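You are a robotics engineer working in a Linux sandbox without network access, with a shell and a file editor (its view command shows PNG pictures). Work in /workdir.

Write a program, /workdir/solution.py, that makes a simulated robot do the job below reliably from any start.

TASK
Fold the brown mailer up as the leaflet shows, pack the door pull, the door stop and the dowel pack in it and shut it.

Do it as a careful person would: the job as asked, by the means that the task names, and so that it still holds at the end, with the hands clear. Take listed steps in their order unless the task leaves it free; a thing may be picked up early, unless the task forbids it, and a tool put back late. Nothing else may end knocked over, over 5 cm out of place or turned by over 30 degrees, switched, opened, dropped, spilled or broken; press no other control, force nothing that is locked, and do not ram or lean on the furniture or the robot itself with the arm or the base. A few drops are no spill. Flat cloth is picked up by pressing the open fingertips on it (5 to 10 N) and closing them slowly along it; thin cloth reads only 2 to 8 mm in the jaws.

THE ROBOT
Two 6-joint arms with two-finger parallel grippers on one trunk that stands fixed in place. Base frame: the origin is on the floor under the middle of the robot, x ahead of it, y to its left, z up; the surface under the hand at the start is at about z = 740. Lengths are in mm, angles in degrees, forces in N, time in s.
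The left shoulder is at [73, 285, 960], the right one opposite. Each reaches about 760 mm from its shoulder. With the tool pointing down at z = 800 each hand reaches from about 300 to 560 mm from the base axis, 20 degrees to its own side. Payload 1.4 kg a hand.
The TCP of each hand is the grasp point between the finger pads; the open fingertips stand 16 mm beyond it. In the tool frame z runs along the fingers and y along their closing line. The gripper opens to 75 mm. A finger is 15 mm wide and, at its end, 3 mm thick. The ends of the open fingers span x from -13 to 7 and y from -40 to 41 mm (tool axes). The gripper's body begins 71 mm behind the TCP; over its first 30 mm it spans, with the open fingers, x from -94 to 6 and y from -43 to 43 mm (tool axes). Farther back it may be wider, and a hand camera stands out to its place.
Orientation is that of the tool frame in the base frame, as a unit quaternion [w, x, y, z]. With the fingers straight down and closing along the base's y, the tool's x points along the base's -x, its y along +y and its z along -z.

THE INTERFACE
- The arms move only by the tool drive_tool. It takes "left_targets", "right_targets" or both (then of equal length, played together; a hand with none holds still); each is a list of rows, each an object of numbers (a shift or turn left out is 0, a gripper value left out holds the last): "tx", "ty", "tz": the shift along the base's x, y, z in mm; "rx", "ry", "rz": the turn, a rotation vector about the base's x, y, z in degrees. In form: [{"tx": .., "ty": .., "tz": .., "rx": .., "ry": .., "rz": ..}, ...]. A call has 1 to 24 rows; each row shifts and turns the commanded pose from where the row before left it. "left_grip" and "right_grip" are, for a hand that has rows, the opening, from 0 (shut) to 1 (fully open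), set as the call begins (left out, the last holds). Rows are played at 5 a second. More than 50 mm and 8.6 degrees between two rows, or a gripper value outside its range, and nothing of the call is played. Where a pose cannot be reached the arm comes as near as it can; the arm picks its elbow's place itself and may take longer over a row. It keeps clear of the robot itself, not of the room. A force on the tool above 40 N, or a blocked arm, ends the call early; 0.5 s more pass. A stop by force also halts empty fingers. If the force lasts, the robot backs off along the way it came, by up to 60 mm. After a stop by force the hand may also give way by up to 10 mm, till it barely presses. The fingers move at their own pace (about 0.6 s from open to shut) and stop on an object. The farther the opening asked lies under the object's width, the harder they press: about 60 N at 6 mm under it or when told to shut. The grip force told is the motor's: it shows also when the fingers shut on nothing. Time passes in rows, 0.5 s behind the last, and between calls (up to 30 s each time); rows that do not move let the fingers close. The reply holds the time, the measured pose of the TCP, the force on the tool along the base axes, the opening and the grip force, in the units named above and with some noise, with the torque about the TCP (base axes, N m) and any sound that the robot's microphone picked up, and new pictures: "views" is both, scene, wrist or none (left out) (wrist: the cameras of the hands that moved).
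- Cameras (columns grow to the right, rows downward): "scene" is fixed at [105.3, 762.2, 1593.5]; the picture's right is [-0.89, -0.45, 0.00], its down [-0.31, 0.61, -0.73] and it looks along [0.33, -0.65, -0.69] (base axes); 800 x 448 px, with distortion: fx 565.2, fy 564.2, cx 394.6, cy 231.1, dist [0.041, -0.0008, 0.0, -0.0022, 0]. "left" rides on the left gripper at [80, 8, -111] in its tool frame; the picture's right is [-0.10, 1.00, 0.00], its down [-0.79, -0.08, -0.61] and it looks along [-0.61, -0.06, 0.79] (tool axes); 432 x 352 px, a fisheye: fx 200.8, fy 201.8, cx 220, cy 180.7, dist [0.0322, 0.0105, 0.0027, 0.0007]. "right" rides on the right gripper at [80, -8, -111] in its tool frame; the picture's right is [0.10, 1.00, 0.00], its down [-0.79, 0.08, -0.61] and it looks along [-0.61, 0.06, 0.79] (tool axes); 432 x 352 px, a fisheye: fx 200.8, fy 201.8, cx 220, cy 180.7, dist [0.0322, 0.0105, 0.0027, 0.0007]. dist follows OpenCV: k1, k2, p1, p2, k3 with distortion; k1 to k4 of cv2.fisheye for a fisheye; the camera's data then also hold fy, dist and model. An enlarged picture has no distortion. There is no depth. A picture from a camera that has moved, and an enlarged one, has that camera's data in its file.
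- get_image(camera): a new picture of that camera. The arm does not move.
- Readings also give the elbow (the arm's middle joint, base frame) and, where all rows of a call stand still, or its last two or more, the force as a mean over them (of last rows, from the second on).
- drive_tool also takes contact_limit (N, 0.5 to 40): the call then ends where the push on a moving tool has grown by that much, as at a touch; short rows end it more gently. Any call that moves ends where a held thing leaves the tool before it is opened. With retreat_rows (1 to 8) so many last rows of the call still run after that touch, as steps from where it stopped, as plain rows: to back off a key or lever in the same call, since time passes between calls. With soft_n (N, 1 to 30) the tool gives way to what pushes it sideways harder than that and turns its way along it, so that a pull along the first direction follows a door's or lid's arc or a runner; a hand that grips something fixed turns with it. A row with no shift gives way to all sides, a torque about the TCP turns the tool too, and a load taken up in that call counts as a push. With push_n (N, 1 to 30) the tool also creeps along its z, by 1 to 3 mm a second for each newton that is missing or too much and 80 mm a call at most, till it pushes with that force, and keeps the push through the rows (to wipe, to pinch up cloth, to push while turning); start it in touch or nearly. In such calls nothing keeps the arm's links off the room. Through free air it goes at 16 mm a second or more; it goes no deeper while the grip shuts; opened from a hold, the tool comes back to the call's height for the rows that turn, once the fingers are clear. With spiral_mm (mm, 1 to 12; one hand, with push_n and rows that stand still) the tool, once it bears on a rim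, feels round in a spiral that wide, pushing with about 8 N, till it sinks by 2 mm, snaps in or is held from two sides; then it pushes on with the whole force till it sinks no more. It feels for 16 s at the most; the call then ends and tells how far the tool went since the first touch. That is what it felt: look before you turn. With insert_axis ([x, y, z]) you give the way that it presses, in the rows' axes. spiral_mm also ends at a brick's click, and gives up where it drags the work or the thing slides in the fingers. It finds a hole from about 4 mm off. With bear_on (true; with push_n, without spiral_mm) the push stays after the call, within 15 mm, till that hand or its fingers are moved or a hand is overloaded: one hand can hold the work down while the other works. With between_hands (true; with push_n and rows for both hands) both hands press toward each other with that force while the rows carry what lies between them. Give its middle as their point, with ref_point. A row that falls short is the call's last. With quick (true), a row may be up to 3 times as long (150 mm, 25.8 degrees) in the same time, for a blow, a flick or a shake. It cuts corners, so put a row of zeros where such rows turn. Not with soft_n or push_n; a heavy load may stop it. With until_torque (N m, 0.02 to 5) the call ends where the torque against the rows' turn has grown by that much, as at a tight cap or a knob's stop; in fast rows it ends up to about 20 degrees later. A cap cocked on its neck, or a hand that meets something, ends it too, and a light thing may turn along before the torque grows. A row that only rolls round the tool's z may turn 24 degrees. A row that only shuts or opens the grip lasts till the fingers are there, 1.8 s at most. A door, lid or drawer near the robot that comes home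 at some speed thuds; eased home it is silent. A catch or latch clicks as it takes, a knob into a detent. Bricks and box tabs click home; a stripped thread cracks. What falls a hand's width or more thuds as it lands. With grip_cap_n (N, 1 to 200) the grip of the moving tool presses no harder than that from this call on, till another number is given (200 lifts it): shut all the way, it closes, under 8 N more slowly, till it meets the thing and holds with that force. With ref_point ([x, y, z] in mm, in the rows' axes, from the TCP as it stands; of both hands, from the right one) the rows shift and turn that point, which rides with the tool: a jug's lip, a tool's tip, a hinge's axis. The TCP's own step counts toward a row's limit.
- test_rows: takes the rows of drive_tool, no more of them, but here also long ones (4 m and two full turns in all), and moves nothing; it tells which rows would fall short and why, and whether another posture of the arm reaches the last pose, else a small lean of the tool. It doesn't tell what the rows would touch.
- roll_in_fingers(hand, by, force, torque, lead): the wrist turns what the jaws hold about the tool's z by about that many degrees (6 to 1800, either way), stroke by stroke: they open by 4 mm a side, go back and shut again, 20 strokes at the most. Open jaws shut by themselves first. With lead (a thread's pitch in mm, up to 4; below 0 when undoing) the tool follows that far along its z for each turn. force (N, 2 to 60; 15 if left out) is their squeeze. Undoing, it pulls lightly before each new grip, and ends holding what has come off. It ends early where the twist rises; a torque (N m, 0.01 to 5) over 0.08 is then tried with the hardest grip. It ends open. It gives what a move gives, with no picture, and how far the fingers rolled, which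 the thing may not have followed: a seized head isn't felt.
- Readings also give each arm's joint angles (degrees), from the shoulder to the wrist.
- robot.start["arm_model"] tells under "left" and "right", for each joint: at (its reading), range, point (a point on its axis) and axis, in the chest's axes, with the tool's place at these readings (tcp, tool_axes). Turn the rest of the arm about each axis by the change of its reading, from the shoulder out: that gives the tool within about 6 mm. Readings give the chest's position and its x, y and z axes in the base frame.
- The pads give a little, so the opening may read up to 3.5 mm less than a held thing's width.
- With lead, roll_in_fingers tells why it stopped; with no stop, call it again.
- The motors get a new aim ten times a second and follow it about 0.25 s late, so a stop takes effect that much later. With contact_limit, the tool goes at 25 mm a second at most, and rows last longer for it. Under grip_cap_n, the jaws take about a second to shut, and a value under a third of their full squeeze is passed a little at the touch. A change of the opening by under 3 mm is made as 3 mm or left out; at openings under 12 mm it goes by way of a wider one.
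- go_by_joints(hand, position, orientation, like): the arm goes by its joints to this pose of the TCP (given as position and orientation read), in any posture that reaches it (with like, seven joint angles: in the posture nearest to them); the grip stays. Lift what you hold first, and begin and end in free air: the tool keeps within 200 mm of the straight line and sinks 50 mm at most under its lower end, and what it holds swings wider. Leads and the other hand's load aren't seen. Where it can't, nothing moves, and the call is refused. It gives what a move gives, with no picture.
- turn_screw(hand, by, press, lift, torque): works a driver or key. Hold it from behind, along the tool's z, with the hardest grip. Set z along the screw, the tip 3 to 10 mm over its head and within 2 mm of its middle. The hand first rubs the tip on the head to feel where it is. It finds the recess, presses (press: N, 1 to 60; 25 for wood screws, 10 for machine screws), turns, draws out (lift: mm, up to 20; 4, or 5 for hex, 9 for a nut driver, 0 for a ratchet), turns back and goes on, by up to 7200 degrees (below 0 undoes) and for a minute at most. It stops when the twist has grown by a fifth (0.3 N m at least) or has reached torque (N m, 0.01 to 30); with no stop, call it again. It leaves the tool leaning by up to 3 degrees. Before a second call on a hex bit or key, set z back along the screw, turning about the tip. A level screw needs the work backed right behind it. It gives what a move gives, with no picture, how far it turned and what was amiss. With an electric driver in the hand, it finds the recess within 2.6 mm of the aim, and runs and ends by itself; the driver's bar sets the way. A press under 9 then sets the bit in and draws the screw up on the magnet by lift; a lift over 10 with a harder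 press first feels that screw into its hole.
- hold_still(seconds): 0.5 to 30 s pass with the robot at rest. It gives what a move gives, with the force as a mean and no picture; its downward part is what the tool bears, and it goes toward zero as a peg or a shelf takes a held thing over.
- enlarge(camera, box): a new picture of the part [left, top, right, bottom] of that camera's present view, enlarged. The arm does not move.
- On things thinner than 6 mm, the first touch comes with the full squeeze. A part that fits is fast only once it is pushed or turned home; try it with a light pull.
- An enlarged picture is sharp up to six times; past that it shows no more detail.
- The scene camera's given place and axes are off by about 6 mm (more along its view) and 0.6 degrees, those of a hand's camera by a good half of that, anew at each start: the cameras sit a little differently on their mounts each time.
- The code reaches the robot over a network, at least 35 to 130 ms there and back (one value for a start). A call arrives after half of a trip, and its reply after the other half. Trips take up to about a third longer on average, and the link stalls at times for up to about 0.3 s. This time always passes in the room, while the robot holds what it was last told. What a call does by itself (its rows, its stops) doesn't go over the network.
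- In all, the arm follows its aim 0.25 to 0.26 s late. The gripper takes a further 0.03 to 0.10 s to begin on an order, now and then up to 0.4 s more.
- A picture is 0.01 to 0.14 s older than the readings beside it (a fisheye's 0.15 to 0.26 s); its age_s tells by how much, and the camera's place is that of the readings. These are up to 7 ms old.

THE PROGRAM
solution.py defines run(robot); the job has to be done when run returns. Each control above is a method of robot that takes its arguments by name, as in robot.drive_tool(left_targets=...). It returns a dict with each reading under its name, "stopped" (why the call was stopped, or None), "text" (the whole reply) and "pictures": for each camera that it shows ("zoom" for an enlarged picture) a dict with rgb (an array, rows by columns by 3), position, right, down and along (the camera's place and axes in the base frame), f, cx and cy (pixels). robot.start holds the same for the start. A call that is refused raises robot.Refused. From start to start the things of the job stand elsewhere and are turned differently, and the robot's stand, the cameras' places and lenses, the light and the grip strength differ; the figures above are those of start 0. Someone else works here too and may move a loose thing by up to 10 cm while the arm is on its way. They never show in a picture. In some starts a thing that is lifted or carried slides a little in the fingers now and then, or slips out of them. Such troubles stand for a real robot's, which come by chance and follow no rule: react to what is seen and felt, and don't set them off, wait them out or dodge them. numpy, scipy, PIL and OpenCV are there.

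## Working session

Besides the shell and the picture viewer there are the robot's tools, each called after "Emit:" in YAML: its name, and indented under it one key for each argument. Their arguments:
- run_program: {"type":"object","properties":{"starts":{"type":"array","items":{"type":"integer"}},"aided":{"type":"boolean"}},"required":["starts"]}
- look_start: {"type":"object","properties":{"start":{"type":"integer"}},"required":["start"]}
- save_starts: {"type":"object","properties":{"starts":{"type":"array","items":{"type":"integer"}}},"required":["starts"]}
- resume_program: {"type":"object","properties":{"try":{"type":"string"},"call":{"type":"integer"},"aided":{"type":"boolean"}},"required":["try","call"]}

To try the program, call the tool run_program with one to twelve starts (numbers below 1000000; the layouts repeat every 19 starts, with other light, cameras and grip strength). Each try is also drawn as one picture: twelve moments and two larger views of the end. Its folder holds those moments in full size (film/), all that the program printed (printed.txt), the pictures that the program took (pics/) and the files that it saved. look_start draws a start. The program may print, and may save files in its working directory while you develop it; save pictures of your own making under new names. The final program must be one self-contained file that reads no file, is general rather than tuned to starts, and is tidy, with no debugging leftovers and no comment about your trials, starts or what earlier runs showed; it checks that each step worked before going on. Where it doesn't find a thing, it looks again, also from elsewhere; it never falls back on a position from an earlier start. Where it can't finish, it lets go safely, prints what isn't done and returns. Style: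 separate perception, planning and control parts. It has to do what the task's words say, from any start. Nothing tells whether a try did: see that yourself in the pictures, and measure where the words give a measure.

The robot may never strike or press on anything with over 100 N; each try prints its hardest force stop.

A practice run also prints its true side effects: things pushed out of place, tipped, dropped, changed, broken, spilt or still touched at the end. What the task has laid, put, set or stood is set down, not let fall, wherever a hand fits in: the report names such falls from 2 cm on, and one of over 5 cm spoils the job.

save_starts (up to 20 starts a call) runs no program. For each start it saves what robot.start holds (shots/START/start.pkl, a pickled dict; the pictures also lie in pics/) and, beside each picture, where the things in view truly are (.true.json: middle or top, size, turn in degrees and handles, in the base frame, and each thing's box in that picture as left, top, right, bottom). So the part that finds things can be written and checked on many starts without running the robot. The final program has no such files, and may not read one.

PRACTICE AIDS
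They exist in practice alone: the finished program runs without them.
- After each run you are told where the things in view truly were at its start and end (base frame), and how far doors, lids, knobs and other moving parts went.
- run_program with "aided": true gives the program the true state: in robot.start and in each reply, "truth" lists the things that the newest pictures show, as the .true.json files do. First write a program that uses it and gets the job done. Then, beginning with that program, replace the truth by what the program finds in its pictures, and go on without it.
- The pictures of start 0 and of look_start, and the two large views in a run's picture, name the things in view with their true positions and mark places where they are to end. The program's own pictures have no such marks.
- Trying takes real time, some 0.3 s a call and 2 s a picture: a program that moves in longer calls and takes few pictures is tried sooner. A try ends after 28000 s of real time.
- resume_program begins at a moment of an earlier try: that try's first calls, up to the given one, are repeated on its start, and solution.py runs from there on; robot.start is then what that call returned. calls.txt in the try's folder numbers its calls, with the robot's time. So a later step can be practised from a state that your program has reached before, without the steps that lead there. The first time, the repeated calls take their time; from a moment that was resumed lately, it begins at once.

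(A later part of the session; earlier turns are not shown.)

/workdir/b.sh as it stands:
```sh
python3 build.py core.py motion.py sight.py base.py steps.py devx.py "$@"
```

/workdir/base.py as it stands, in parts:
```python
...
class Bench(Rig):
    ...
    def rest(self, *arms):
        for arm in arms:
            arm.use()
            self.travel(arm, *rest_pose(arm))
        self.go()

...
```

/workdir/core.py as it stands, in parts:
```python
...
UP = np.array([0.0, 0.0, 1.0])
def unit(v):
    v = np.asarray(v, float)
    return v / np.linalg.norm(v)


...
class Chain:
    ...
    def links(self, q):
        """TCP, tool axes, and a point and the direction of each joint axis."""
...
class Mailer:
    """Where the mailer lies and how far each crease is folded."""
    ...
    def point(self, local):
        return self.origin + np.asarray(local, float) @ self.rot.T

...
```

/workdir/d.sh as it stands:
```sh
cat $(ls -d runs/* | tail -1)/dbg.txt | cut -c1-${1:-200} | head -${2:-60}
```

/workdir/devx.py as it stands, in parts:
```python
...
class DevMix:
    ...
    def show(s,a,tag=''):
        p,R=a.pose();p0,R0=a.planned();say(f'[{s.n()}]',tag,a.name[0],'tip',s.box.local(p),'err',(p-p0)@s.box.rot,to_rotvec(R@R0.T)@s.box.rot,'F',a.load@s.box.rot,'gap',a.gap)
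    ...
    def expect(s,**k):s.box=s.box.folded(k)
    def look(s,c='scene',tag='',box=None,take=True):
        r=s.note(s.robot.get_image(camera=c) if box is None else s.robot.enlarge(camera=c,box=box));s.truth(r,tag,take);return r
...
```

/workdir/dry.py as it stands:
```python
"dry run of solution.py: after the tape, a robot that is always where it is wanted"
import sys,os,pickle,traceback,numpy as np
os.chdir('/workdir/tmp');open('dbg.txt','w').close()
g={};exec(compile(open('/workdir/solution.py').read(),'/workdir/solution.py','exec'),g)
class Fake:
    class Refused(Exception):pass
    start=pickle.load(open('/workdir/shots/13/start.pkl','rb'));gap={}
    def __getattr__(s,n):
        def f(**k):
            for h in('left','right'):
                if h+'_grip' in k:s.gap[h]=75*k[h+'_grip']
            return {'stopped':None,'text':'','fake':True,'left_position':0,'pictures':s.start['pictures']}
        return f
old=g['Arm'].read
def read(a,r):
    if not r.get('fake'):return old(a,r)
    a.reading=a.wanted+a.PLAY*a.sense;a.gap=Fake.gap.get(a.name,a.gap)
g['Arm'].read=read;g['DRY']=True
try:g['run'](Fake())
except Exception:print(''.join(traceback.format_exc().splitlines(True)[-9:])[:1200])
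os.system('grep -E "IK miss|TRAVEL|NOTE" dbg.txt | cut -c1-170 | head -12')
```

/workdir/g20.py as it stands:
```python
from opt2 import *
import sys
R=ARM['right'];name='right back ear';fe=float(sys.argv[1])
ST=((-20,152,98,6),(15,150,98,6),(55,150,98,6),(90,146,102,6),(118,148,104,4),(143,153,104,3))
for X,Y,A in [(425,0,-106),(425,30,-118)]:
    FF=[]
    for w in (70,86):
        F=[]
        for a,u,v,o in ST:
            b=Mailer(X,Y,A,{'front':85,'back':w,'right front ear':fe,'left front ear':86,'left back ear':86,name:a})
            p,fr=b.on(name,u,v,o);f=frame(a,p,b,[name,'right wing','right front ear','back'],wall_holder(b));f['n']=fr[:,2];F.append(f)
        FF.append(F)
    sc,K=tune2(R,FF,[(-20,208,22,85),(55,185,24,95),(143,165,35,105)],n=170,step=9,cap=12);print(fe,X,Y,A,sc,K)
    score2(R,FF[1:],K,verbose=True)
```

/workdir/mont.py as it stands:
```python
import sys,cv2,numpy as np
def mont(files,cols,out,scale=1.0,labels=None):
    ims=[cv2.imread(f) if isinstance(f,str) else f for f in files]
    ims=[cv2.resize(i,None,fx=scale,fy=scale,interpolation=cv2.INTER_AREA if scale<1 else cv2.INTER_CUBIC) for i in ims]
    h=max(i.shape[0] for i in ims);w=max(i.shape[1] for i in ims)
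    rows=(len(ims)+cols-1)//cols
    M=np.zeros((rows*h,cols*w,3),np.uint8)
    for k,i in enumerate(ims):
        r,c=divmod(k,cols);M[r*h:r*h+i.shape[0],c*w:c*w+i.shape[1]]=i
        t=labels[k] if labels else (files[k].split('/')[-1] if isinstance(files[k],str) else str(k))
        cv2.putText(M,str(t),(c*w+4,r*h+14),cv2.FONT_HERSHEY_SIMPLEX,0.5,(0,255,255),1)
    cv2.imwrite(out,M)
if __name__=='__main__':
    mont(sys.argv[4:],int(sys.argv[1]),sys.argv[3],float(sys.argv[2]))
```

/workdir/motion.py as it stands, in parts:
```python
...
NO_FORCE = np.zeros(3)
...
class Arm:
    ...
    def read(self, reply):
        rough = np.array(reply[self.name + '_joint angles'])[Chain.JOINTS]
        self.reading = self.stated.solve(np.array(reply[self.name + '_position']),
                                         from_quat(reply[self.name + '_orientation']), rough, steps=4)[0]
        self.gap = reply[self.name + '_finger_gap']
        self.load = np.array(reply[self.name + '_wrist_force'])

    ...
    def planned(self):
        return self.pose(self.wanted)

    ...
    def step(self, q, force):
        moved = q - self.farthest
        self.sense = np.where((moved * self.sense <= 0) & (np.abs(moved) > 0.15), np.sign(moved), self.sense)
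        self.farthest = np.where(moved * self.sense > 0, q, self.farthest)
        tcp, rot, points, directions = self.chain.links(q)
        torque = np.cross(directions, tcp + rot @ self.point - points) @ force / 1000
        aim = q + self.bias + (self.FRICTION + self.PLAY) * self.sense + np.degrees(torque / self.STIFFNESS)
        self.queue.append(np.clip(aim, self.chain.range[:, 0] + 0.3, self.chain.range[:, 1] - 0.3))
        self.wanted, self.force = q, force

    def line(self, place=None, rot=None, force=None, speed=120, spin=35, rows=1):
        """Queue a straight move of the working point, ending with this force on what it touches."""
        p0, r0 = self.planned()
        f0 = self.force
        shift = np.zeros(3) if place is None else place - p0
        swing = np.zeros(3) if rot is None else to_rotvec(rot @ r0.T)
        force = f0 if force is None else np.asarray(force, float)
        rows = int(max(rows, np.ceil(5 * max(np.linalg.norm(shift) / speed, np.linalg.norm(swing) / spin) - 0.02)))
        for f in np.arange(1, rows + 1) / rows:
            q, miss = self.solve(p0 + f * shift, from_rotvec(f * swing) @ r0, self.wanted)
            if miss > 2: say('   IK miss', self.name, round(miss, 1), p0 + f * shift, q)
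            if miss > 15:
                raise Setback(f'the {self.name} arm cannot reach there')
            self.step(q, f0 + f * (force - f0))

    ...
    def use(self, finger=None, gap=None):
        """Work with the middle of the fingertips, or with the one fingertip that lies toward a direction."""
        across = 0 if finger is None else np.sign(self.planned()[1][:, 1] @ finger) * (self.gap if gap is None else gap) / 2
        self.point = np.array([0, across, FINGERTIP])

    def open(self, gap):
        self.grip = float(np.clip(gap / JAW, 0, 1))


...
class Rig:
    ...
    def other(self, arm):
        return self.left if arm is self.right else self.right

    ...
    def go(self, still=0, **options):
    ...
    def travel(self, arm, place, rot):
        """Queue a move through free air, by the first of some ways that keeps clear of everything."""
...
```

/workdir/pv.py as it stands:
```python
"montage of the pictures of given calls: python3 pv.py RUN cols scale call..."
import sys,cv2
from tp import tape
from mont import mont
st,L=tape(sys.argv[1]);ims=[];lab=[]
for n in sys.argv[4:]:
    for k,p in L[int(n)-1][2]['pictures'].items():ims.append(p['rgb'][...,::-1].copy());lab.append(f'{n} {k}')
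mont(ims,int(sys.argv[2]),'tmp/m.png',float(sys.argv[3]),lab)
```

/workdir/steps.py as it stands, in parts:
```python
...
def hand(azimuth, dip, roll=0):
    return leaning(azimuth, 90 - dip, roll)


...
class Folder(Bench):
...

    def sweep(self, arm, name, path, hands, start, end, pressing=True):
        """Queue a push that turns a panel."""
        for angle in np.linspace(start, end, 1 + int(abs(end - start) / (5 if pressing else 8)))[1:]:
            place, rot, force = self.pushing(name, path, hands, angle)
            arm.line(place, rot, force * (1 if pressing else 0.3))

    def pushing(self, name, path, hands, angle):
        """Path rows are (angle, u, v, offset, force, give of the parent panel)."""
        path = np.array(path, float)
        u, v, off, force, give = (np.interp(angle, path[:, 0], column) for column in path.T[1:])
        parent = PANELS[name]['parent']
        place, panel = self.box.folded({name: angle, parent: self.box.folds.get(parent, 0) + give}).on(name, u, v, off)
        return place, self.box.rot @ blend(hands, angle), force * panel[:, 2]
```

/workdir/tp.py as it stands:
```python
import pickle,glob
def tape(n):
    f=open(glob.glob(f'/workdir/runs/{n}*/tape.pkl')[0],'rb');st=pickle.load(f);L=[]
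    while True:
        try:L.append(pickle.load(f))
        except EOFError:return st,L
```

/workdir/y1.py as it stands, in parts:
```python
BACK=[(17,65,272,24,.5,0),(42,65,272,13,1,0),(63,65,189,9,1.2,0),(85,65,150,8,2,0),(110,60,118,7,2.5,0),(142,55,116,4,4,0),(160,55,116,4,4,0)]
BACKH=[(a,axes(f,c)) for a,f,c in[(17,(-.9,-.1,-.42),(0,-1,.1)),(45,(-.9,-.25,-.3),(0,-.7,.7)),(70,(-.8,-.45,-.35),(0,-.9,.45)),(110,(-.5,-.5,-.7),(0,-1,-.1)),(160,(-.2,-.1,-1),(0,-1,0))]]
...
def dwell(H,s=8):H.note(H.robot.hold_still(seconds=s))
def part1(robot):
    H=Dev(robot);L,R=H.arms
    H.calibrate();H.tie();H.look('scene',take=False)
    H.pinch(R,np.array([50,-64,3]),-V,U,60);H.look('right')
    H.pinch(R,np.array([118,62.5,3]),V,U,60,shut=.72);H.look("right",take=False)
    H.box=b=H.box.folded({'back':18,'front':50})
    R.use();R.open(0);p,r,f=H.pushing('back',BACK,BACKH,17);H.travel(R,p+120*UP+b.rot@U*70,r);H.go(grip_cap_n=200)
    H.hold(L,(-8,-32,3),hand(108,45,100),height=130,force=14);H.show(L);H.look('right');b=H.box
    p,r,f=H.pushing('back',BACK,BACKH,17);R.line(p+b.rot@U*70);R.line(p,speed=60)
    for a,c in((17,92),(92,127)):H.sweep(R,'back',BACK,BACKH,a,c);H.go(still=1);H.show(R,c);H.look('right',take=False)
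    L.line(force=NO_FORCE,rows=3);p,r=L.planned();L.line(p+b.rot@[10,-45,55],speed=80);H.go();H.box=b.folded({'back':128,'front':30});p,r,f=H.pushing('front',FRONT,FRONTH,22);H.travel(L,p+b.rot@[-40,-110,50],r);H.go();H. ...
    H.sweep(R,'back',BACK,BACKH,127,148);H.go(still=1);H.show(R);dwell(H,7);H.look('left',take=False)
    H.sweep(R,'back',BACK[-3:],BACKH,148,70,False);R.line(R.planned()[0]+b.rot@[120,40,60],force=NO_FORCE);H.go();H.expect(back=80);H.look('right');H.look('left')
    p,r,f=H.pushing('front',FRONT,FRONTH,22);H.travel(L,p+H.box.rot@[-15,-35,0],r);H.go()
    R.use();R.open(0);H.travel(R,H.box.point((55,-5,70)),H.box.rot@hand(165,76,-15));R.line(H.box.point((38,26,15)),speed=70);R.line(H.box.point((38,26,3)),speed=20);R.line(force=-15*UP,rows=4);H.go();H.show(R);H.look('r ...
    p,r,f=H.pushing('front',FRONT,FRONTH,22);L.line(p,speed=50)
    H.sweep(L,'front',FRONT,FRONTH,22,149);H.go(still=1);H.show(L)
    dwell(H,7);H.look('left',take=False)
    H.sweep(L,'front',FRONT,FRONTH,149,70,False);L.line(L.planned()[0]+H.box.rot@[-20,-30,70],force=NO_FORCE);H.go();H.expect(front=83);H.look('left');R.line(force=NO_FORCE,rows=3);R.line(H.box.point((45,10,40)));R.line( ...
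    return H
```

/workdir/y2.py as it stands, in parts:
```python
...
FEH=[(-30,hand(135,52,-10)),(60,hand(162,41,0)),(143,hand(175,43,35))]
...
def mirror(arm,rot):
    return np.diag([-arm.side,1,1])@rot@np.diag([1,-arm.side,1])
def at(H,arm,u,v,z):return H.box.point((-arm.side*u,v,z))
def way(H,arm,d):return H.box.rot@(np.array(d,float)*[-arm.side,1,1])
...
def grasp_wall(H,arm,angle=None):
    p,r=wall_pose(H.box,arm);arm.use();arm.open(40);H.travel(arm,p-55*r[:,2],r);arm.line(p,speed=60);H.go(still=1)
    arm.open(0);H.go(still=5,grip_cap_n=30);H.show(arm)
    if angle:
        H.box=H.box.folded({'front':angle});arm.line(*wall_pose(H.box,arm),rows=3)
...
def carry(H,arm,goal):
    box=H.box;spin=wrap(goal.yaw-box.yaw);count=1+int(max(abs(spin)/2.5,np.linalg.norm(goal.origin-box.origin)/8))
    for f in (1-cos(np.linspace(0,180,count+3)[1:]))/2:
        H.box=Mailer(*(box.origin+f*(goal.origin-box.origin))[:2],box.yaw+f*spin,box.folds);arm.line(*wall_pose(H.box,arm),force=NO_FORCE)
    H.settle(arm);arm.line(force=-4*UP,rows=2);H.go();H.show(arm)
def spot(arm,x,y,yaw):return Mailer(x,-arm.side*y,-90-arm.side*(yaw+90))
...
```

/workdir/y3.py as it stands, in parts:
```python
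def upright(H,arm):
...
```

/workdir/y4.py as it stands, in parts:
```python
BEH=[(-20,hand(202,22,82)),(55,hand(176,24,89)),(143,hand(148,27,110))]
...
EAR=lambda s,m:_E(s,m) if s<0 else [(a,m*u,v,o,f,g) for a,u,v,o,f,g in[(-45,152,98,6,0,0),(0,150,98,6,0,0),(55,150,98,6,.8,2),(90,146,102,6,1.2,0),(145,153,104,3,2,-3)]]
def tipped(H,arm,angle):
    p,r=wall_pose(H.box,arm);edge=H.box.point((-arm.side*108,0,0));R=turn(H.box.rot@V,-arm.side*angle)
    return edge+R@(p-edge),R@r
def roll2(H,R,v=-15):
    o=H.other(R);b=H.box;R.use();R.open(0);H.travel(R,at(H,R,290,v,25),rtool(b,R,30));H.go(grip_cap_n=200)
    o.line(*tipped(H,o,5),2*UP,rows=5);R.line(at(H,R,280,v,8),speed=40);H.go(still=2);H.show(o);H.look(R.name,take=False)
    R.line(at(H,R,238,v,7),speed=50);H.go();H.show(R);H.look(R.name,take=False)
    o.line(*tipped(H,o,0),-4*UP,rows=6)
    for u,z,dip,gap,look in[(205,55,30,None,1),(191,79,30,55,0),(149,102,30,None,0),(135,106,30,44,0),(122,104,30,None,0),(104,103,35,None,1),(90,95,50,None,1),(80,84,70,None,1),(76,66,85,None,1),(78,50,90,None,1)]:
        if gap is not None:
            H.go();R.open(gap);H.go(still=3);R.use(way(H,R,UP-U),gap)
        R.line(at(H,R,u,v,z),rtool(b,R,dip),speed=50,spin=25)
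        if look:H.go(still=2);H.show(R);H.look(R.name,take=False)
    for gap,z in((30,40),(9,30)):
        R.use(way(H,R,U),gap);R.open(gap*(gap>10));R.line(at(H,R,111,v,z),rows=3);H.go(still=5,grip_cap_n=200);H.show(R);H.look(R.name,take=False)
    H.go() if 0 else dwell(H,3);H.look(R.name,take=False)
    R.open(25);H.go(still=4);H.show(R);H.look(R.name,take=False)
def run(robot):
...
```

Emit:
resume_program:
  try: "051_start13"
  call: 82
  aided: true

```text
start 13: the program crashed; ended at 465 s after 112 calls; force stops 0; side effects: fittings front is still touched; fittings right side is still touched; fittings right inner is still touched; picture: runs/066_start13/film.png
truly, at the start (base frame, mm): brown mailer middle [391.0, -43.0, 741.0], turned -131.0 degrees; door pull middle [493.0, 400.0, 748.0], turned -93.0 degrees; brown mailer inside top [394.0, -46.0, 743.0], turned -131.0 degrees; door stop middle [296.0, -409.0, 748.0], turned -58.0 degrees; dowel pack middle [652.0, -384.0, 748.0], turned -60.0 degrees; brown mailer front wall middle [315.0, 23.0, 741.0], turned to 0.0 degrees (shut 90.0, open 0.0); brown mailer right front ear middle [228.0, -78.0, 741.0], turned to -0.0 degrees (shut 90.0, open 0.0); brown mailer right wall top middle [268.0, -182.0, 741.0], turned to 0.0 degrees (shut 90.0, open 0.0); brown mailer right outer wall middle [295.0, -152.0, 741.0], turned to 0.0 degrees (shut 90.0, open 0.0); brown mailer right inner wall middle [242.0, -211.0, 741.0], turned to 0.0 degrees (shut 90.0, open 0.0); brown mailer left front ear middle [405.0, 123.0, 741.0], turned to -0.0 degrees (shut 90.0, open 0.0); brown mailer right back ear middle [377.0, -209.0, 741.0], turned to 0.0 degrees (shut 90.0, open 0.0); brown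 mailer left outer wall middle [486.0, 66.0, 741.0], turned to 0.0 degrees (shut 90.0, open 0.0); brown mailer back wall middle [466.0, -109.0, 741.0], turned to -0.0 degrees (shut 90.0, open 0.0); brown mailer right lid wing middle [458.0, -268.0, 741.0], turned to 0.0 degrees (shut 90.0, open 0.0); brown mailer left wall top middle [513.0, 96.0, 741.0], turned to 0.0 degrees (shut 90.0, open 0.0)
truly, at the end (base frame, mm): brown mailer middle [443.0, 28.0, 741.0], turned -87.0 degrees; door pull middle [493.0, 400.0, 748.0], turned -93.0 degrees; brown mailer inside top [447.0, 28.0, 743.0], turned -87.0 degrees; door stop middle [296.0, -409.0, 748.0], turned -58.0 degrees; dowel pack middle [652.0, -384.0, 748.0], turned -60.0 degrees; brown mailer right wall top middle [448.0, -78.0, 817.0], turned to 44.2 degrees (shut 90.0, open 0.0); brown mailer right inner wall middle [447.0, -54.0, 790.0], turned to 99.1 degrees (shut 90.0, open 0.0); brown mailer right outer wall middle [448.0, -80.0, 778.0], turned to 90.1 degrees (shut 90.0, open 0.0); brown mailer right front ear middle [410.0, -79.0, 779.0], turned to 89.7 degrees (shut 90.0, open 0.0); brown mailer right back ear middle [491.0, -74.0, 782.0], turned to 91.8 degrees (shut 90.0, open 0.0); brown mailer front wall middle [376.0, 25.0, 778.0], turned to 84.7 degrees (shut 90.0, open 0.0); brown mailer left front ear middle [389.0, 152.0, 778.0], turned to 41.2 degrees (shut 90.0, open 0.0); brown mailer left back ear middle [481.0, 139.0, 782.0], turned to 81.6 degrees (shut 90.0, open 0.0); brown mailer left outer wall middle [436.0, 173.0, 742.0], turned to 0.6 degrees (shut 90.0, open 0.0); brown mailer right lid wing middle [540.0, -92.0, 875.0], turned to 0.5 degrees (shut 90.0, open 0.0); brown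 mailer back wall middle [514.0, 31.0, 777.0], turned to 78.4 degrees (shut 90.0, open 0.0)
truly, parts that move: brown mailer front wall turns from 90 (shut) to 0 (open) degrees: 0 at the start, 0 to 141.7 on the way, 84.7 at the end; brown mailer right front ear turns from 90 (shut) to 0 (open) degrees: -0 at the start, -13.8 to 147.6 on the way, 89.7 at the end; brown mailer right wall top turns from 90 (shut) to 0 (open) degrees: 0 at the start, 0 to 66 on the way, 44.2 at the end; brown mailer right outer wall turns from 90 (shut) to 0 (open) degrees: 0 at the start, 0 to 91.3 on the way, 90.1 at the end; brown mailer right inner wall turns from 90 (shut) to 0 (open) degrees: 0 at the start, 0 to 99.1 on the way, 99.1 at the end; brown mailer left front ear turns from 90 (shut) to 0 (open) degrees: -0 at the start, -13.8 to 73.4 on the way, 41.2 at the end; brown mailer right back ear turns from 90 (shut) to 0 (open) degrees: 0 at the start, -6.1 to 142.4 on the way, 91.8 at the end; brown mailer left outer wall turns from 90 (shut) to 0 (open) degrees: 0 at the start, 0 to 4.5 on the way, 0.6 at the end
Traceback (most recent call last):
  File "solution.py", line 1067, in run
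    def run(robot): _run(Tape(robot))
                    ~~~~^^^^^^^^^^^^^
  File "solution.py", line 1042, in run
    H.expect(back=72);H.look("right");upright(H,R);roll2(H,R)
                                                   ~~~~~^^^^^
  File "solution.py", line 1032, in roll2
    R.use(way(H,R,U),gap);R.open(gap*(gap>10));R.line(at(H,R,111,v,z),rows=3);H.go(still=5,grip_cap_n=200);H.show(R);H.look(R.name,take=False)
                                                                              ~~~~^^^^^^^^^^^^^^^^^^^^^^^^
  File "solution.py", line 425, in go
    raise Setback('a move was cut short')
<run_path>.Setback: a move was cut short
```

```bash
cd /workdir && sh d.sh 150 130 | grep -v " tip " 
```

```text
--- live after call 82
[82]  TRUTH 385 -43 z741 yaw -131.5 tilt 0 back=126 front=26
[85]  TRUTH 380 -37 z741 yaw -131.5 tilt 0 back=139 front=26 Rbe=-6
[87]  TRUTH 377 -36 z741 yaw -133.5 tilt 0 back=79 front=26 Rbe=-1
[88]  TRUTH 377 -36 z741 yaw -133.5 tilt 0 back=79 front=26 Rbe=-1
[93]  TRUTH 377 -36 z741 yaw -133.5 tilt 0 back=79 front=26 Rbe=-1
[97]  TRUTH 378 -36 z741 yaw -133.5 tilt 0 back=79 front=142 Lbe=-1 Lfe=-14 Rbe=-1 Rfe=-14
[99]  TRUTH 378 -36 z741 yaw -133.5 tilt 0 back=79 front=83 Lbe=-1 Lfe=-1 Rbe=-1 Rfe=-1
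[101]  TRUTH 378 -36 z741 yaw -133.5 tilt 0 back=79 front=83 Lfe=-1 Rbe=-1 Rfe=-1
[109]  TRUTH 424 -3 z741 yaw -74.5 tilt 0 back=76 front=86 Lbe=-1 Lfe=-1 Rbe=-1 Rfe=-1
[112]  TRUTH 423 -3 z742 yaw -74.5 tilt 0 back=79 front=86 Lbe=87 Lfe=-1 Rbe=-1 Rfe=-1
[114]  TRUTH 424 -3 z741 yaw -74.5 tilt 0 back=61 front=86 Lbe=139 Lfe=-1 Rfe=-1
[117]  TRUTH 424 -3 z741 yaw -74.5 tilt 0 back=61 front=86 Lbe=82 Lfe=-1 Rfe=-1
[121]  TRUTH 440 -21 z743 yaw -92.5 tilt 1 back=61 front=85 Lbe=82 Lfe=-1 Rbe=-1 Rfe=-1
[125]  TRUTH 449 -36 z744 yaw -95.5 tilt 1 back=62 front=85 Lbe=82 Lfe=53 Louter=1 Rbe=-1 Rfe=-1
[127]  TRUTH 451 -50 z742 yaw -97.5 tilt 0 back=63 front=85 Lbe=82 Lfe=73 Rbe=-1 Rfe=-1
[130]  TRUTH 447 -44 z742 yaw -95.5 tilt 1 back=63 front=85 Lbe=82 Lfe=41 Rbe=-1 Rfe=-1
[135]  TRUTH 446 -41 z741 yaw -95.5 tilt 0 Lbe=82 Lfe=41 Rbe=-1 Rfe=-1
[143]  TRUTH 421 2 z741 yaw -106.5 tilt 0 back=64 front=86 Lbe=82 Lfe=41 Rfe=-1
[146]  TRUTH 421 1 z742 yaw -106.5 tilt 0 back=92 front=86 Lbe=82 Lfe=41 Rbe=70 Rfe=-1
[148]  TRUTH 421 2 z741 yaw -106.5 tilt 0 back=56 front=86 Lbe=82 Lfe=41 Rbe=142 Rfe=-1
[151]  TRUTH 421 2 z741 yaw -106.5 tilt 0 front=86 Lbe=82 Lfe=41 Rbe=84 Rfe=-1
[155]  TRUTH 438 20 z741 yaw -88.5 tilt 0 back=59 front=85 Lbe=82 Lfe=41 Rbe=84 Rfe=-1
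[159]  TRUTH 439 22 z741 yaw -87.5 tilt 0 back=59 front=85 Lbe=82 Lfe=41 Rbe=84 Rfe=86
[161]  TRUTH 438 22 z741 yaw -87.5 tilt 0 back=59 front=85 Lbe=82 Lfe=41 Rbe=84 Rfe=147
[164]  TRUTH 438 22 z741 yaw -87.5 tilt 0 back=59 front=85 Lbe=82 Lfe=41 Rbe=84 Rfe=87
[165]  TRUTH 438 22 z741 yaw -87.5 tilt 0 back=59 front=85 Lbe=82 Lfe=41 Rbe=84 Rfe=87
[169]  TRUTH 437 22 z741 yaw -87.5 tilt 0 back=92 front=85 Lbe=82 Lfe=41 Rbe=88 Rfe=87
[173]  TRUTH 437 22 z741 yaw -87.5 tilt 0 back=79 front=85 Lbe=82 Lfe=41 Rbe=84 Rfe=87
[176]  TRUTH 441 22 z753 yaw -88.5 tilt 5 back=78 front=83 Lbe=82 Lfe=41 Louter=4 Rfe=87
[178]  TRUTH 441 22 z753 yaw -88.5 tilt 5 back=78 front=83 Lbe=82 Lfe=41 Louter=4 Rbe=84 Rfe=87
[180]  TRUTH 442 26 z741 yaw -87.5 tilt 0 back=78 front=85 Lbe=82 Lfe=41 Rbe=84 Rfe=87 Rinner=9 Router=22 Rtop=10
[185]  TRUTH 442 26 z741 yaw -87.5 tilt 0 front=85 Lbe=82 Lfe=41 Rbe=90 Rfe=90 Rinner=4 Router=90 Rtop=4
[187]  TRUTH 442 26 z741 yaw -87.5 tilt 0 front=85 Lbe=82 Lfe=41 Rbe=94 Rfe=100 Rinner=12 Router=91 Rtop=16
[189]  TRUTH 442 26 z741 yaw -87.5 tilt 0 back=77 front=85 Lbe=82 Lfe=41 Rbe=96 Rfe=102 Rinner=12 Router=91 Rtop=47
[191]  TRUTH 442 26 z741 yaw -87.5 tilt 0 back=78 front=85 Lbe=82 Lfe=41 Rbe=100 Rfe=102 Rinner=22 Router=91 Rtop=66
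[193]  TRUTH 442 26 z741 yaw -87.5 tilt 0 back=78 front=85 Lbe=82 Lfe=41 Rbe=96 Rfe=102 Rinner=68 Router=91 Rtop=53
   STOP stopped in row 7 (right hand): the held thing left the tool; the commanded pose is now the measured one ['stopped in row 7 (right hand): the h
```

```bash
cd /workdir && sh d.sh 150 130 | grep " tip " | sed -n '7,40p'; python3 pv.py 066 3 1.05 121 125 127 189 191 193
```

```text
[113] 140 l tip [-68.9  49.4  49.8] err [1.9 5.2 0.5] [ 0.8 -0.   0.1] F [-1.4 -1.3  2.1] gap 0.0
[120]  r tip [ 54.4 -68.3  48.8] err [-0.6 -1.  -0.6] [ 0.1 -0.   0. ] F [-0.5 -0.8  0.4] gap 2.8
[124] 90 l tip [-111.8  -37.8   41.9] err [-0.8 -7.1 -5.7] [-1.6  0.5 -0.2] F [-2.7 -4.2  1.1] gap 0.0
[126] 140 l tip [-84.6 -49.3  22.3] err [-14.1 -15.7 -11.5] [-4.5  2.3  1. ] F [-5.3 -3.5  1.6] gap 0.0
[137]  l tip [-54.8 -64.7  48.2] err [ 0.2  3.4 -1.2] [0.2 0.1 0.1] F [-1.8 -2.9 -0.1] gap 2.8
[142]  l tip [-55.7 -71.1  47.4] err [-0.7 -3.  -1.9] [-0.9  0.2 -0. ] F [-2.3 -2.6  5. ] gap 2.8
[145] 90 r tip [114.7  47.6  53.4] err [ 3.7  3.9 -0.2] [ 0.6 -0.3 -1. ] F [ 2.8  1.5 -0.8] gap 0.0
[147] 140 r tip [71.5 53.8 49.3] err [ 0.7 -0.4 -2.9] [-0.  -0.6 -0.2] F [ 1.9 -1.3  2.5] gap 0.0
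[154]  l tip [-55.6 -69.1  47.6] err [-0.6 -1.5 -1.7] [-0.1  0.2  0. ] F [1.5 2.1 1.4] gap 2.8
[158] 90 r tip [111.4 -29.7  45.5] err [ 0.4  0.4 -1.6] [ 0.3 -0.   0.1] F [ 2.3 -1.6  0.8] gap 0.0
[160] 140 r tip [ 68.8 -38.4  31.2] err [-1.7 -5.2 -2.2] [-0.7  0.2  0.7] F [ 2.6 -1.2  0.5] gap 0.0
[168]  r tip [108.   14.3  40.4] err [ 1.5 -8.2 -6.6] [-1.7 -0.2  0.6] F [-1.9  2.7  3.7] gap 2.8
[175]  l tip [-59.4 -64.3  55.1] err [0.1 3.6 1.3] [0.8 0.1 0.2] F [ 1.7  2.  -0.8] gap 2.8
[177]  r tip [236.5 -20.3   4.6] err [-1.5 -5.3 -2.4] [-0.4  0.3  0.7] F [ 1.2  1.7 -1.5] gap 0.0
[179]  r tip [208.2 -16.1  51.9] err [ 3.2 -1.1 -3.1] [-0.2 -0.4 -0.3] F [ 2.1  2.3 -1.7] gap 0.0
[184]  r tip [104.8 -13.1 103.9] err [0.8 1.9 0.9] [ 0.8  0.2 -0.2] F [ 1.2 -0.4 -1.1] gap 44.1
[186]  r tip [ 91.6  -7.1 103.1] err [1.6 7.9 8.1] [ 2.2  0.8 -0.1] F [ 2.  -0.5  1.4] gap 44.2
[188]  r tip [77.9 -5.9 91.8] err [-2.1  9.1  7.8] [2.4 1.3 0.2] F [ 2.2 -2.4  2.8] gap 44.2
[190]  r tip [72.5 -5.2 77.7] err [-3.5  9.8 11.7] [ 2.2  1.5 -0.1] F [ 2.8 -2.9  5.4] gap 44.1
[192]  r tip [73.  -4.8 64.4] err [-5.  10.2 14.4] [ 2.2  1.7 -0. ] F [ 2.2 -2.4  5.1] gap 44.1
```

View /workdir/tmp/m.png

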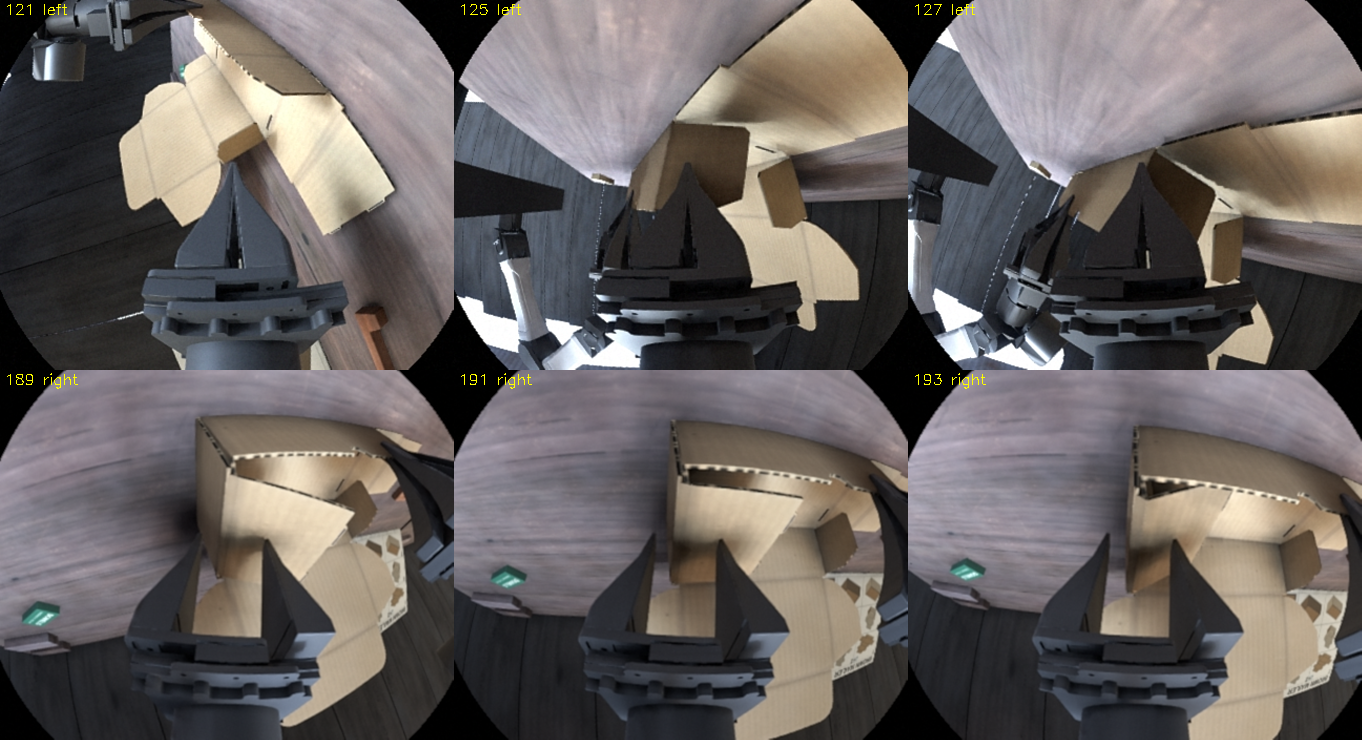

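```bash
cd /workdir
python3 - <<'E'
s=open('motion.py').read()
old=s[s.index("        tcp, rot, points, directions = self.chain.links(q)\n        torque"):s.index("    def line(")]
new='''        self.wanted, self.force = q, force
        self.send(self.FRICTION * self.sense)

    def send(self, lead, counter=NO_FORCE, at=NO_FORCE):
        tcp, rot, points, directions = self.chain.links(self.wanted)
        torque = (np.cross(directions, tcp + rot @ self.point - points) @ self.force
                  + np.cross(directions, at - points) @ counter) / 1000
        aim = self.wanted + self.bias + lead + self.PLAY * self.sense + np.degrees(torque / self.STIFFNESS)
        self.queue.append(np.clip(aim, self.chain.range[:, 0] + 0.3, self.chain.range[:, 1] - 0.3))

    def brace(self, counter=NO_FORCE, at=NO_FORCE):
        """Queue a row in which the arm stands firm in its friction and answers a force at some point."""
        self.send(0, counter, at)

'''
s=s.replace(old,new);open('motion.py','w').write(s)
s=open('g20.py').read()
s=s.replace("ST=((-20,152,98,6),(15,150,98,6),(55,150,98,6),(90,146,102,6),(118,148,104,4),(143,153,104,3))","Z=float(sys.argv[2]);ST=((-30,152,Z,6),(15,151,Z,6),(55,151,Z,6),(90,150,Z,6),(118,151,Z,4),(143,153,Z,3))").replace("(70,86)","(76,88)").replace("[(425,0,-106),(425,30,-118)]","[(425,0,-106),(435,10,-100)]").replace("(-20,208,22,85),(55,185,24,95),(143,165,35,105)","(-30,208,30,85),(55,180,32,90),(143,150,35,105)").replace("n=170","n=260")
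open('g20.py','w').write(s)
E
(python3 g20.py -10 84 > tmp/a.txt &) ; python3 g20.py -10 90 > tmp/b.txt; sleep 3; cat tmp/a.txt tmp/b.txt
```

```text
-10.0 425 0 -106 1.5 [[-30, 207, 28, 89], [55, 182, 35, 100], [143, 138, 35, 101]]
   -30 [ -1.4  80.7  43.4  78.   30.4 -26.1] slack 2 right back ear 36 miss 0.0 marg 10
   15 [-2.9 56.7 91.9 32.4 31.2  3.9] slack 8 right back ear 36 miss 0.0 marg 29
   55 [  0.1  45.  117.6  -1.9  37.4  33.7] slack 12 things 101 miss 0.0 marg 35
   90 [  6.2  41.1 136.7 -39.   49.6  63.9] slack 6 things 122 miss 0.0 marg 21
   118 [ 14.2  41.9 143.2 -56.1  65.5  82.2] slack 5 things 122 miss 0.0 marg 15
   143 [ 21.5  42.9 143.9 -61.3  81.4  94.9] slack 3 right wing 110 miss 0.0 marg 14
-10.0 435 10 -100 -2.9 [[-30, 203, 37, 72], [55, 166, 33, 88], [143, 131, 38, 101]]
   -30 [  3.2  82.7  30.2  79.8  38.1 -34. ] slack -2 right back ear 36 miss 0.0 marg 8
   15 [-0.  54.5 92.1 23.7 34.4  1.9] slack 4 right back ear 36 miss 0.0 marg 32
   55 [  2.2  44.2 122.6 -21.   41.2  40.1] slack 11 right back ear 36 miss 0.0 marg 35
   90 [  9.   42.  135.7 -44.8  55.5  65.7] slack 11 things 122 miss 0.0 marg 22
   118 [ 16.6  41.7 139.2 -52.4  70.4  82.7] slack 9 things 122 miss 0.0 marg 19
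   143 [ 23.   41.3 137.9 -50.9  83.7  96. ] slack 8 right wing 110 miss 0.0 marg 20
-10.0 425 0 -106 1.3 [[-30, 206, 28, 77], [55, 185, 30, 98], [143, 135, 34, 97]]
   -30 [ -1.1  76.   49.6  74.4  30.  -35.7] slack 2 right back ear 36 miss 0.0 marg 14
   15 [-3.  57.4 89.8 36.3 28.3 -5.7] slack 9 right back ear 36 miss 0.0 marg 26
   55 [ -0.9  47.3 114.5   1.3  31.5  27.6] slack 12 things 94 miss 0.0 marg 29
   90 [  5.4  41.8 137.1 -42.5  46.5  62.3] slack 10 things 122 miss 0.0 marg 21
   118 [ 14.3  41.6 144.5 -59.6  65.9  80.8] slack 5 right wing 110 miss 0.0 marg 13
   143 [ 22.9  41.5 145.1 -62.4  85.   93.6] slack 2 right wing 122 miss 0.0 marg 13
-10.0 435 10 -100 -3.2 [[-30, 202, 38, 85], [55, 174, 37, 101], [143, 131, 39, 105]]
   -30 [  2.7  82.1  31.3  78.3  39.  -19.9] slack -2 right back ear 36 miss 0.0 marg 10
   15 [ 0.2 56.7 85.5 33.8 36.8  8.4] slack 5 right back ear 36 miss 0.0 marg 35
   55 [  2.1  45.3 113.1  -0.7  40.6  39.4] slack 12 right back ear 36 miss 0.0 marg 39
   90 [  8.2  40.  131.6 -32.3  53.4  68. ] slack 12 right wing 101 miss 0.0 marg 26
   118 [ 16.   39.3 137.9 -45.7  68.8  86.3] slack 10 right wing 110 miss 0.0 marg 20
   143 [ 23.1  39.6 138.  -48.3  83.8 100. ] slack 8 right wing 110 miss 0.0 marg 18
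```

```bash
cd /workdir && python3 - <<'E'
s=open('steps.py').read()
s=s.replace("def sweep(self, arm, name, path, hands, start, end, pressing=True):","def sweep(self, arm, name, path, hands, start, end, pressing=True, holder=None):")
s=s.replace("""            arm.line(place, rot, force * (1 if pressing else 0.3))
""","""            arm.line(place, rot, force * (1 if pressing else 0.3))
            while holder and len(holder.queue) < len(arm.queue):
                holder.brace(-arm.force, place)
""")
open('steps.py','w').write(s)
s=open('y1.py').read()
s=s.replace("    H.sweep(R,'back',BACK,BACKH,127,148);H.go(still=1);H.show(R);dwell(H,7);H.look('left',take=False)\n","""    for a,F in((135,3),(143,7),(150,14),(158,22)):
        p,r,f=H.pushing('back',BACK,BACKH,a);R.line(p,r,F*unit(unit(f)-2*UP),rows=3)
    H.go(still=1);H.show(R);H.look('left',take=False);dwell(H,7);H.show(R);H.look('left',take=False)
    R.line(*H.pushing('back',BACK,BACKH,140),rows=4)
""").replace("BACKH,148,70","BACKH,140,70").replace("H.expect(back=80)","H.expect(back=90)")
open('y1.py','w').write(s)
s=open('y4.py').read()
i=s.index('def tipped');j=s.index('def run')
mid=s[i:j].replace("o.line(*tipped(H,o,0),-4*UP,rows=6)","o.line(*tipped(H,o,0),NO_FORCE,rows=5);o.line(force=-9*UP,rows=2);o.brace()")
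a=mid.index("    for gap,z in((30,40)");b=mid.index("    H.go() if 0")
mid=mid[:a]+"    R.use();R.open(0);R.line(at(H,R,105,v,32),rows=4);H.go(still=6,grip_cap_n=200);H.show(R);H.look(R.name,take=False)\n"+mid[b:]
s='''BEH=[(-30,hand(207,28,89)),(55,hand(182,35,100)),(143,hand(138,35,101))]
EARS={'back':[(-45,152,84,6,0,0),(-10,151,84,6,0,0),(40,151,84,6,.9,0),(90,150,84,6,1.2,0),(145,153,84,3,1.8,0)],'front':[(-45,151,-100,6,0,0),(-10,151,-100,6,0,0),(40,151,-100,6,.9,0),(90,150,-100,6,1.2,0),(145,154,-94,3,1.8,0)]}
def ear(H,arm,wall,peak=142):
    o=H.other(arm);name=f'{arm.name} {wall} ear';P=np.array(EARS[wall])*[1,-arm.side,1,1,1,1];K=[(a,mirror(arm,r)) for a,r in(BEH if wall=='back' else FEH)];a0=min(H.box.folds.get(name,0),0)-14
    arm.use();arm.open(0);p,r,f=H.pushing(name,P,K,a0);H.travel(arm,p-35*r[:,2],r);arm.line(p,speed=60);o.line(force=-9*UP,rows=3);o.brace();H.go(grip_cap_n=200)
    for a,b in((a0,45),(45,90),(90,peak)):H.sweep(arm,name,P,K,a,b,holder=o);H.go(still=1);H.show(arm,b);H.look(arm.name,take=False)
    dwell(H,6)
    H.sweep(arm,name,[P[2],P[-1]],K,peak,70,False,o);arm.line(arm.planned()[0]+way(H,arm,[50,0,60]),force=NO_FORCE);o.brace();H.go();H.expect(**{name:85});H.look(arm.name)
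'''+mid+'''def run(robot):
    H=part1(robot);L,R=H.arms
    H.rest(R);grasp_wall(H,L);carry(H,L,Mailer(420,0,-90))
    a,o=R,L;H.expect(front=85);carry(H,o,spot(a,425,0,-106));H.look(a.name)
    ear(H,a,'back');carry(H,o,spot(a,440,20,-88));H.look(a.name);ear(H,a,'front')
    if H.box.folds['back']<85:upright(H,R)
    roll2(H,R)
'''
open('y4.py','w').write(s)
E
sh b.sh y1.py y2.py y3.py y4.py 059_start13:111 && python3 dry.py
```

```text
(no output)
```

Emit:
resume_program:
  try: "059_start13"
  call: 111
  aided: true

```text
start 13: the program ran to its end; ended at 427 s after 66 calls; force stops 0; side effects: fittings front is still touched; fittings right inner is still touched; picture: runs/067_start13/film.png
truly, at the start (base frame, mm): brown mailer middle [391.0, -43.0, 741.0], turned -131.0 degrees; door pull middle [493.0, 400.0, 748.0], turned -93.0 degrees; brown mailer inside top [394.0, -46.0, 743.0], turned -131.0 degrees; door stop middle [296.0, -409.0, 748.0], turned -58.0 degrees; dowel pack middle [652.0, -384.0, 748.0], turned -60.0 degrees; brown mailer front wall middle [315.0, 23.0, 741.0], turned to 0.0 degrees (shut 90.0, open 0.0); brown mailer right front ear middle [228.0, -78.0, 741.0], turned to -0.0 degrees (shut 90.0, open 0.0); brown mailer right wall top middle [268.0, -182.0, 741.0], turned to 0.0 degrees (shut 90.0, open 0.0); brown mailer right outer wall middle [295.0, -152.0, 741.0], turned to 0.0 degrees (shut 90.0, open 0.0); brown mailer right inner wall middle [242.0, -211.0, 741.0], turned to 0.0 degrees (shut 90.0, open 0.0); brown mailer left front ear middle [405.0, 123.0, 741.0], turned to -0.0 degrees (shut 90.0, open 0.0); brown mailer right back ear middle [377.0, -209.0, 741.0], turned to 0.0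 degrees (shut 90.0, open 0.0); brown mailer left outer wall middle [486.0, 66.0, 741.0], turned to 0.0 degrees (shut 90.0, open 0.0); brown mailer back wall middle [466.0, -109.0, 741.0], turned to -0.0 degrees (shut 90.0, open 0.0); brown mailer right lid wing middle [458.0, -268.0, 741.0], turned to 0.0 degrees (shut 90.0, open 0.0); brown mailer left wall top middle [513.0, 96.0, 741.0], turned to 0.0 degrees (shut 90.0, open 0.0)
truly, at the end (base frame, mm): brown mailer middle [441.0, 24.0, 742.0], turned -88.0 degrees; door pull middle [493.0, 400.0, 748.0], turned -93.0 degrees; brown mailer inside top [445.0, 24.0, 743.0], turned -88.0 degrees; door stop middle [296.0, -409.0, 748.0], turned -58.0 degrees; dowel pack middle [652.0, -384.0, 748.0], turned -60.0 degrees; brown mailer right inner wall middle [445.0, -67.0, 780.0], turned to 70.6 degrees (shut 90.0, open 0.0); brown mailer right outer wall middle [445.0, -84.0, 778.0], turned to 89.2 degrees (shut 90.0, open 0.0); brown mailer right front ear middle [407.0, -82.0, 779.0], turned to 89.5 degrees (shut 90.0, open 0.0); brown mailer right wall top middle [445.0, -81.0, 814.0], turned to 92.4 degrees (shut 90.0, open 0.0); brown mailer right back ear middle [482.0, -79.0, 778.0], turned to 89.5 degrees (shut 90.0, open 0.0); brown mailer front wall middle [374.0, 22.0, 778.0], turned to 84.9 degrees (shut 90.0, open 0.0); brown mailer left front ear middle [369.0, 155.0, 777.0], turned to -0.7 degrees (shut 90.0, open 0.0); brown mailer right lid wing middle [514.0, -98.0, 877.0], turned to 0.1 degrees (shut 90.0, open 0.0); brown mailer left outer wall middle [436.0, 169.0, 742.0], turned to 0.5 degrees (shut 90.0, open 0.0); brown mailer back wall middle [507.0, 27.0, 778.0], turned to 88.0 degrees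 (shut 90.0, open 0.0); brown mailer left wall top middle [434.0, 209.0, 742.0], turned to 1.2 degrees (shut 90.0, open 0.0)
truly, parts that move: brown mailer front wall turns from 90 (shut) to 0 (open) degrees: 0 at the start, 0 to 85.7 on the way, 84.9 at the end; brown mailer right front ear turns from 90 (shut) to 0 (open) degrees: -0 at the start, -0.9 to 149.2 on the way, 89.5 at the end; brown mailer right wall top turns from 90 (shut) to 0 (open) degrees: 0 at the start, 0 to 94.6 on the way, 92.4 at the end; brown mailer right outer wall turns from 90 (shut) to 0 (open) degrees: 0 at the start, 0 to 90.3 on the way, 89.2 at the end; brown mailer right inner wall turns from 90 (shut) to 0 (open) degrees: 0 at the start, 0 to 75.6 on the way, 70.6 at the end; brown mailer left front ear turns from 90 (shut) to 0 (open) degrees: -0 at the start, -0.9 to -0 on the way, -0.7 at the end; brown mailer right back ear turns from 90 (shut) to 0 (open) degrees: 0 at the start, -17.6 to 150.2 on the way, 89.5 at the end; brown mailer left outer wall turns from 90 (shut) to 0 (open) degrees: 0 at the start, 0 to 2.1 on the way, 0.5 at the end
```

```bash
cd /workdir && sh d.sh 170 130 | sed 's/Lbe.*Rbe/Rbe/' | tail -48
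```

```text
--- live after call 111
[111]  l tip [-56.8 -70.7  47.8] err [-1.8 -1.  -1.4] [-0.   0.3  0.1] F [-0.  -0.3 -0.5] gap 2.8
[115]  l tip [-56.4 -72.7  46.2] err [-1.4 -4.5 -3.1] [-0.7  0.3  0. ] F [0.  1.  0.9] gap 2.8
[116]  TRUTH 419 2 z742 yaw -106.5 tilt 0 back=86 front=85 Lbe=-18 Lfe=-1 Rfe=-1
[118] 45 r tip [141.4  33.8  21.8] err [-0.3 -3.5 -1.6] [-0.6  0.2  0.2] F [ 0.7  1.8 -1.9] gap 0.0
[119]  TRUTH 418 2 z742 yaw -106.5 tilt 0 back=86 front=86 Rbe=44 Rfe=-1
[120] 90 r tip [110.   16.5  23.5] err [-1.  -4.  -1.1] [-0.5  0.   0.7] F [ 0.8  2.1 -1.9] gap 0.0
[121]  TRUTH 418 2 z742 yaw -106.5 tilt 0 back=86 front=86 Rbe=90 Rfe=-1
[122] 142 r tip [66.6 35.5 25.1] err [-2.6  2.   1.4] [ 0.5  0.3 -0. ] F [ 1.4 -2.   1. ] gap 0.0
[123]  TRUTH 418 2 z741 yaw -106.5 tilt 0 back=77 front=86 Lfe=-1 Rbe=149 Rfe=-1
[126]  TRUTH 418 2 z741 yaw -106.5 tilt 0 back=77 front=86 Rbe=88 Rfe=-1
[131]  l tip [-56.  -69.2  45.6] err [-1.  -1.4 -3.8] [-0.5  0.3 -0. ] F [-3.5 -1.9  4. ] gap 2.4
[132]  TRUTH 438 18 z741 yaw -88.5 tilt 0 back=77 front=86 Rbe=88 Rfe=-1
[135] 45 r tip [141.1 -39.9  36.8] err [-0.6 -1.3 -2.7] [-0.4 -0.2 -0.4] F [ 1.6 -3.5  0.9] gap 0.0
[136]  TRUTH 438 19 z742 yaw -88.5 tilt 0 back=77 front=86 Rbe=88 Rfe=45
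[137] 90 r tip [108.4 -21.6  40.3] err [-2.6  0.3 -0.6] [ 0.3 -0.1  0.3] F [ 2.5 -3.5  0. ] gap 0.0
[138]  TRUTH 438 19 z742 yaw -88.5 tilt 0 back=77 front=86 Rbe=88 Rfe=91
[139] 142 r tip [ 65.5 -38.2  33. ] err [-3.  -4.3 -1.2] [-0.6  0.1  0.5] F [ 1.4 -2.4  0.7] gap 0.0
[140]  TRUTH 438 19 z742 yaw -88.5 tilt 0 back=77 front=86 Rbe=88 Rfe=148
[143]  TRUTH 438 19 z742 yaw -88.5 tilt 0 back=77 front=86 Rbe=88 Rfe=88
[146]  r tip [107.1  16.2  41.5] err [ 0.6 -6.4 -5.4] [-1.8 -0.4  0.7] F [-1.4  4.   2.1] gap 2.8
[147]  TRUTH 438 19 z742 yaw -88.5 tilt 0 back=92 front=86 Lfe=-1 Rbe=88 Rfe=88
[151]  TRUTH 438 19 z742 yaw -88.5 tilt 0 back=90 front=86 Rbe=88 Rfe=88
[153]  l tip [-60.  -64.4  56.7] err [-0.5  3.4  2.9] [0.7 0.3 0.3] F [ 0.9  1.6 -0.3] gap 2.4
[154]  TRUTH 442 19 z756 yaw -88.5 tilt 5 back=89 front=83 Lbe=-18 Lfe=-1 Linner=1 Louter=2 Ltop=2 Rfe=88
[155]  r tip [235.5 -19.6   5.6] err [-2.5 -4.6 -1.4] [-0.6  0.3  0.7] F [ 1.   1.1 -1.8] gap 0.0
[156]  TRUTH 442 19 z756 yaw -88.5 tilt 5 back=89 front=83 Rbe=88 Rfe=88
[157]  r tip [206.1 -15.9  52.2] err [ 1.1 -0.9 -2.8] [-0.2 -0.5 -0.1] F [ 1.9  1.5 -0.9] gap 0.0
[158]  TRUTH 441 22 z742 yaw -88.5 tilt 0 back=88 front=85 Rbe=88 Rfe=88 Rinner=9 Router=24 Rtop=10
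[162]  r tip [105.3 -12.6 105.8] err [1.3 2.4 2.8] [0.7 0.1 0. ] F [ 1.4  0.1 -1.3] gap 43.6
[163]  TRUTH 441 22 z742 yaw -88.5 tilt 0 back=88 front=85 Rbe=90 Rfe=90 Rinner=4 Router=90 Rtop=5
[164]  r tip [ 91.2  -6.2 103.6] err [1.2 8.8 8.6] [ 2.   0.7 -0.2] F [3.  0.  1.2] gap 43.6
[165]  TRUTH 441 22 z741 yaw -88.5 tilt 0 back=88 front=85 Ltop=1 Rbe=90 Rfe=90 Rinner=12 Router=90 Rtop=19
[166]  r tip [77.9 -5.1 92.3] err [-2.1  9.9  8.3] [2.3 1.1 0.1] F [ 2.3 -2.9  2.3] gap 43.6
[167]  TRUTH 441 22 z741 yaw -88.5 tilt 0 back=88 front=85 Ltop=1 Rbe=90 Rfe=90 Rinner=12 Router=90 Rtop=48
[168]  r tip [72.  -4.6 73.7] err [-4.  10.4  7.7] [ 2.1  0.8 -0.4] F [ 1.9 -1.4  2.1] gap 43.6
[169]  TRUTH 441 22 z741 yaw -88.5 tilt 0 back=88 front=85 Ltop=1 Rbe=90 Rfe=90 Rinner=10 Router=90 Rtop=84
[170]  r tip [73.2 -4.5 63.3] err [-4.8 10.5 13.3] [ 2.3  1.2 -0.2] F [ 2.  -3.   5.4] gap 43.6
[171]  TRUTH 441 22 z742 yaw -88.5 tilt 0 back=88 front=85 Ltop=1 Rbe=90 Rfe=90 Rinner=19 Router=90 Rtop=95
[172]  r tip [99.9 -4.8 61.2] err [-5.2 10.2 29.2] [ 2.2  1.2 -0.5] F [ 0.9 -4.  18.9] gap 11.6
[173]  TRUTH 440 22 z741 yaw -88.5 tilt 0 back=88 front=85 Ltop=1 Rbe=90 Rfe=90 Rinner=76 Router=90 Rtop=89
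[175]  TRUTH 440 22 z741 yaw -88.5 tilt 0 back=88 front=85 Ltop=1 Rbe=90 Rfe=90 Rinner=76 Router=90 Rtop=89
[176]  r tip [98.  -8.2 35.3] err [-7.   6.8  3.3] [1.1 1.6 0.1] F [-1.1  1.   2.4] gap 24.6
[177]  TRUTH 440 22 z742 yaw -88.5 tilt 0 back=88 front=85 Ltop=1 Rbe=90 Rfe=90 Rinner=71 Router=89 Rtop=92
```

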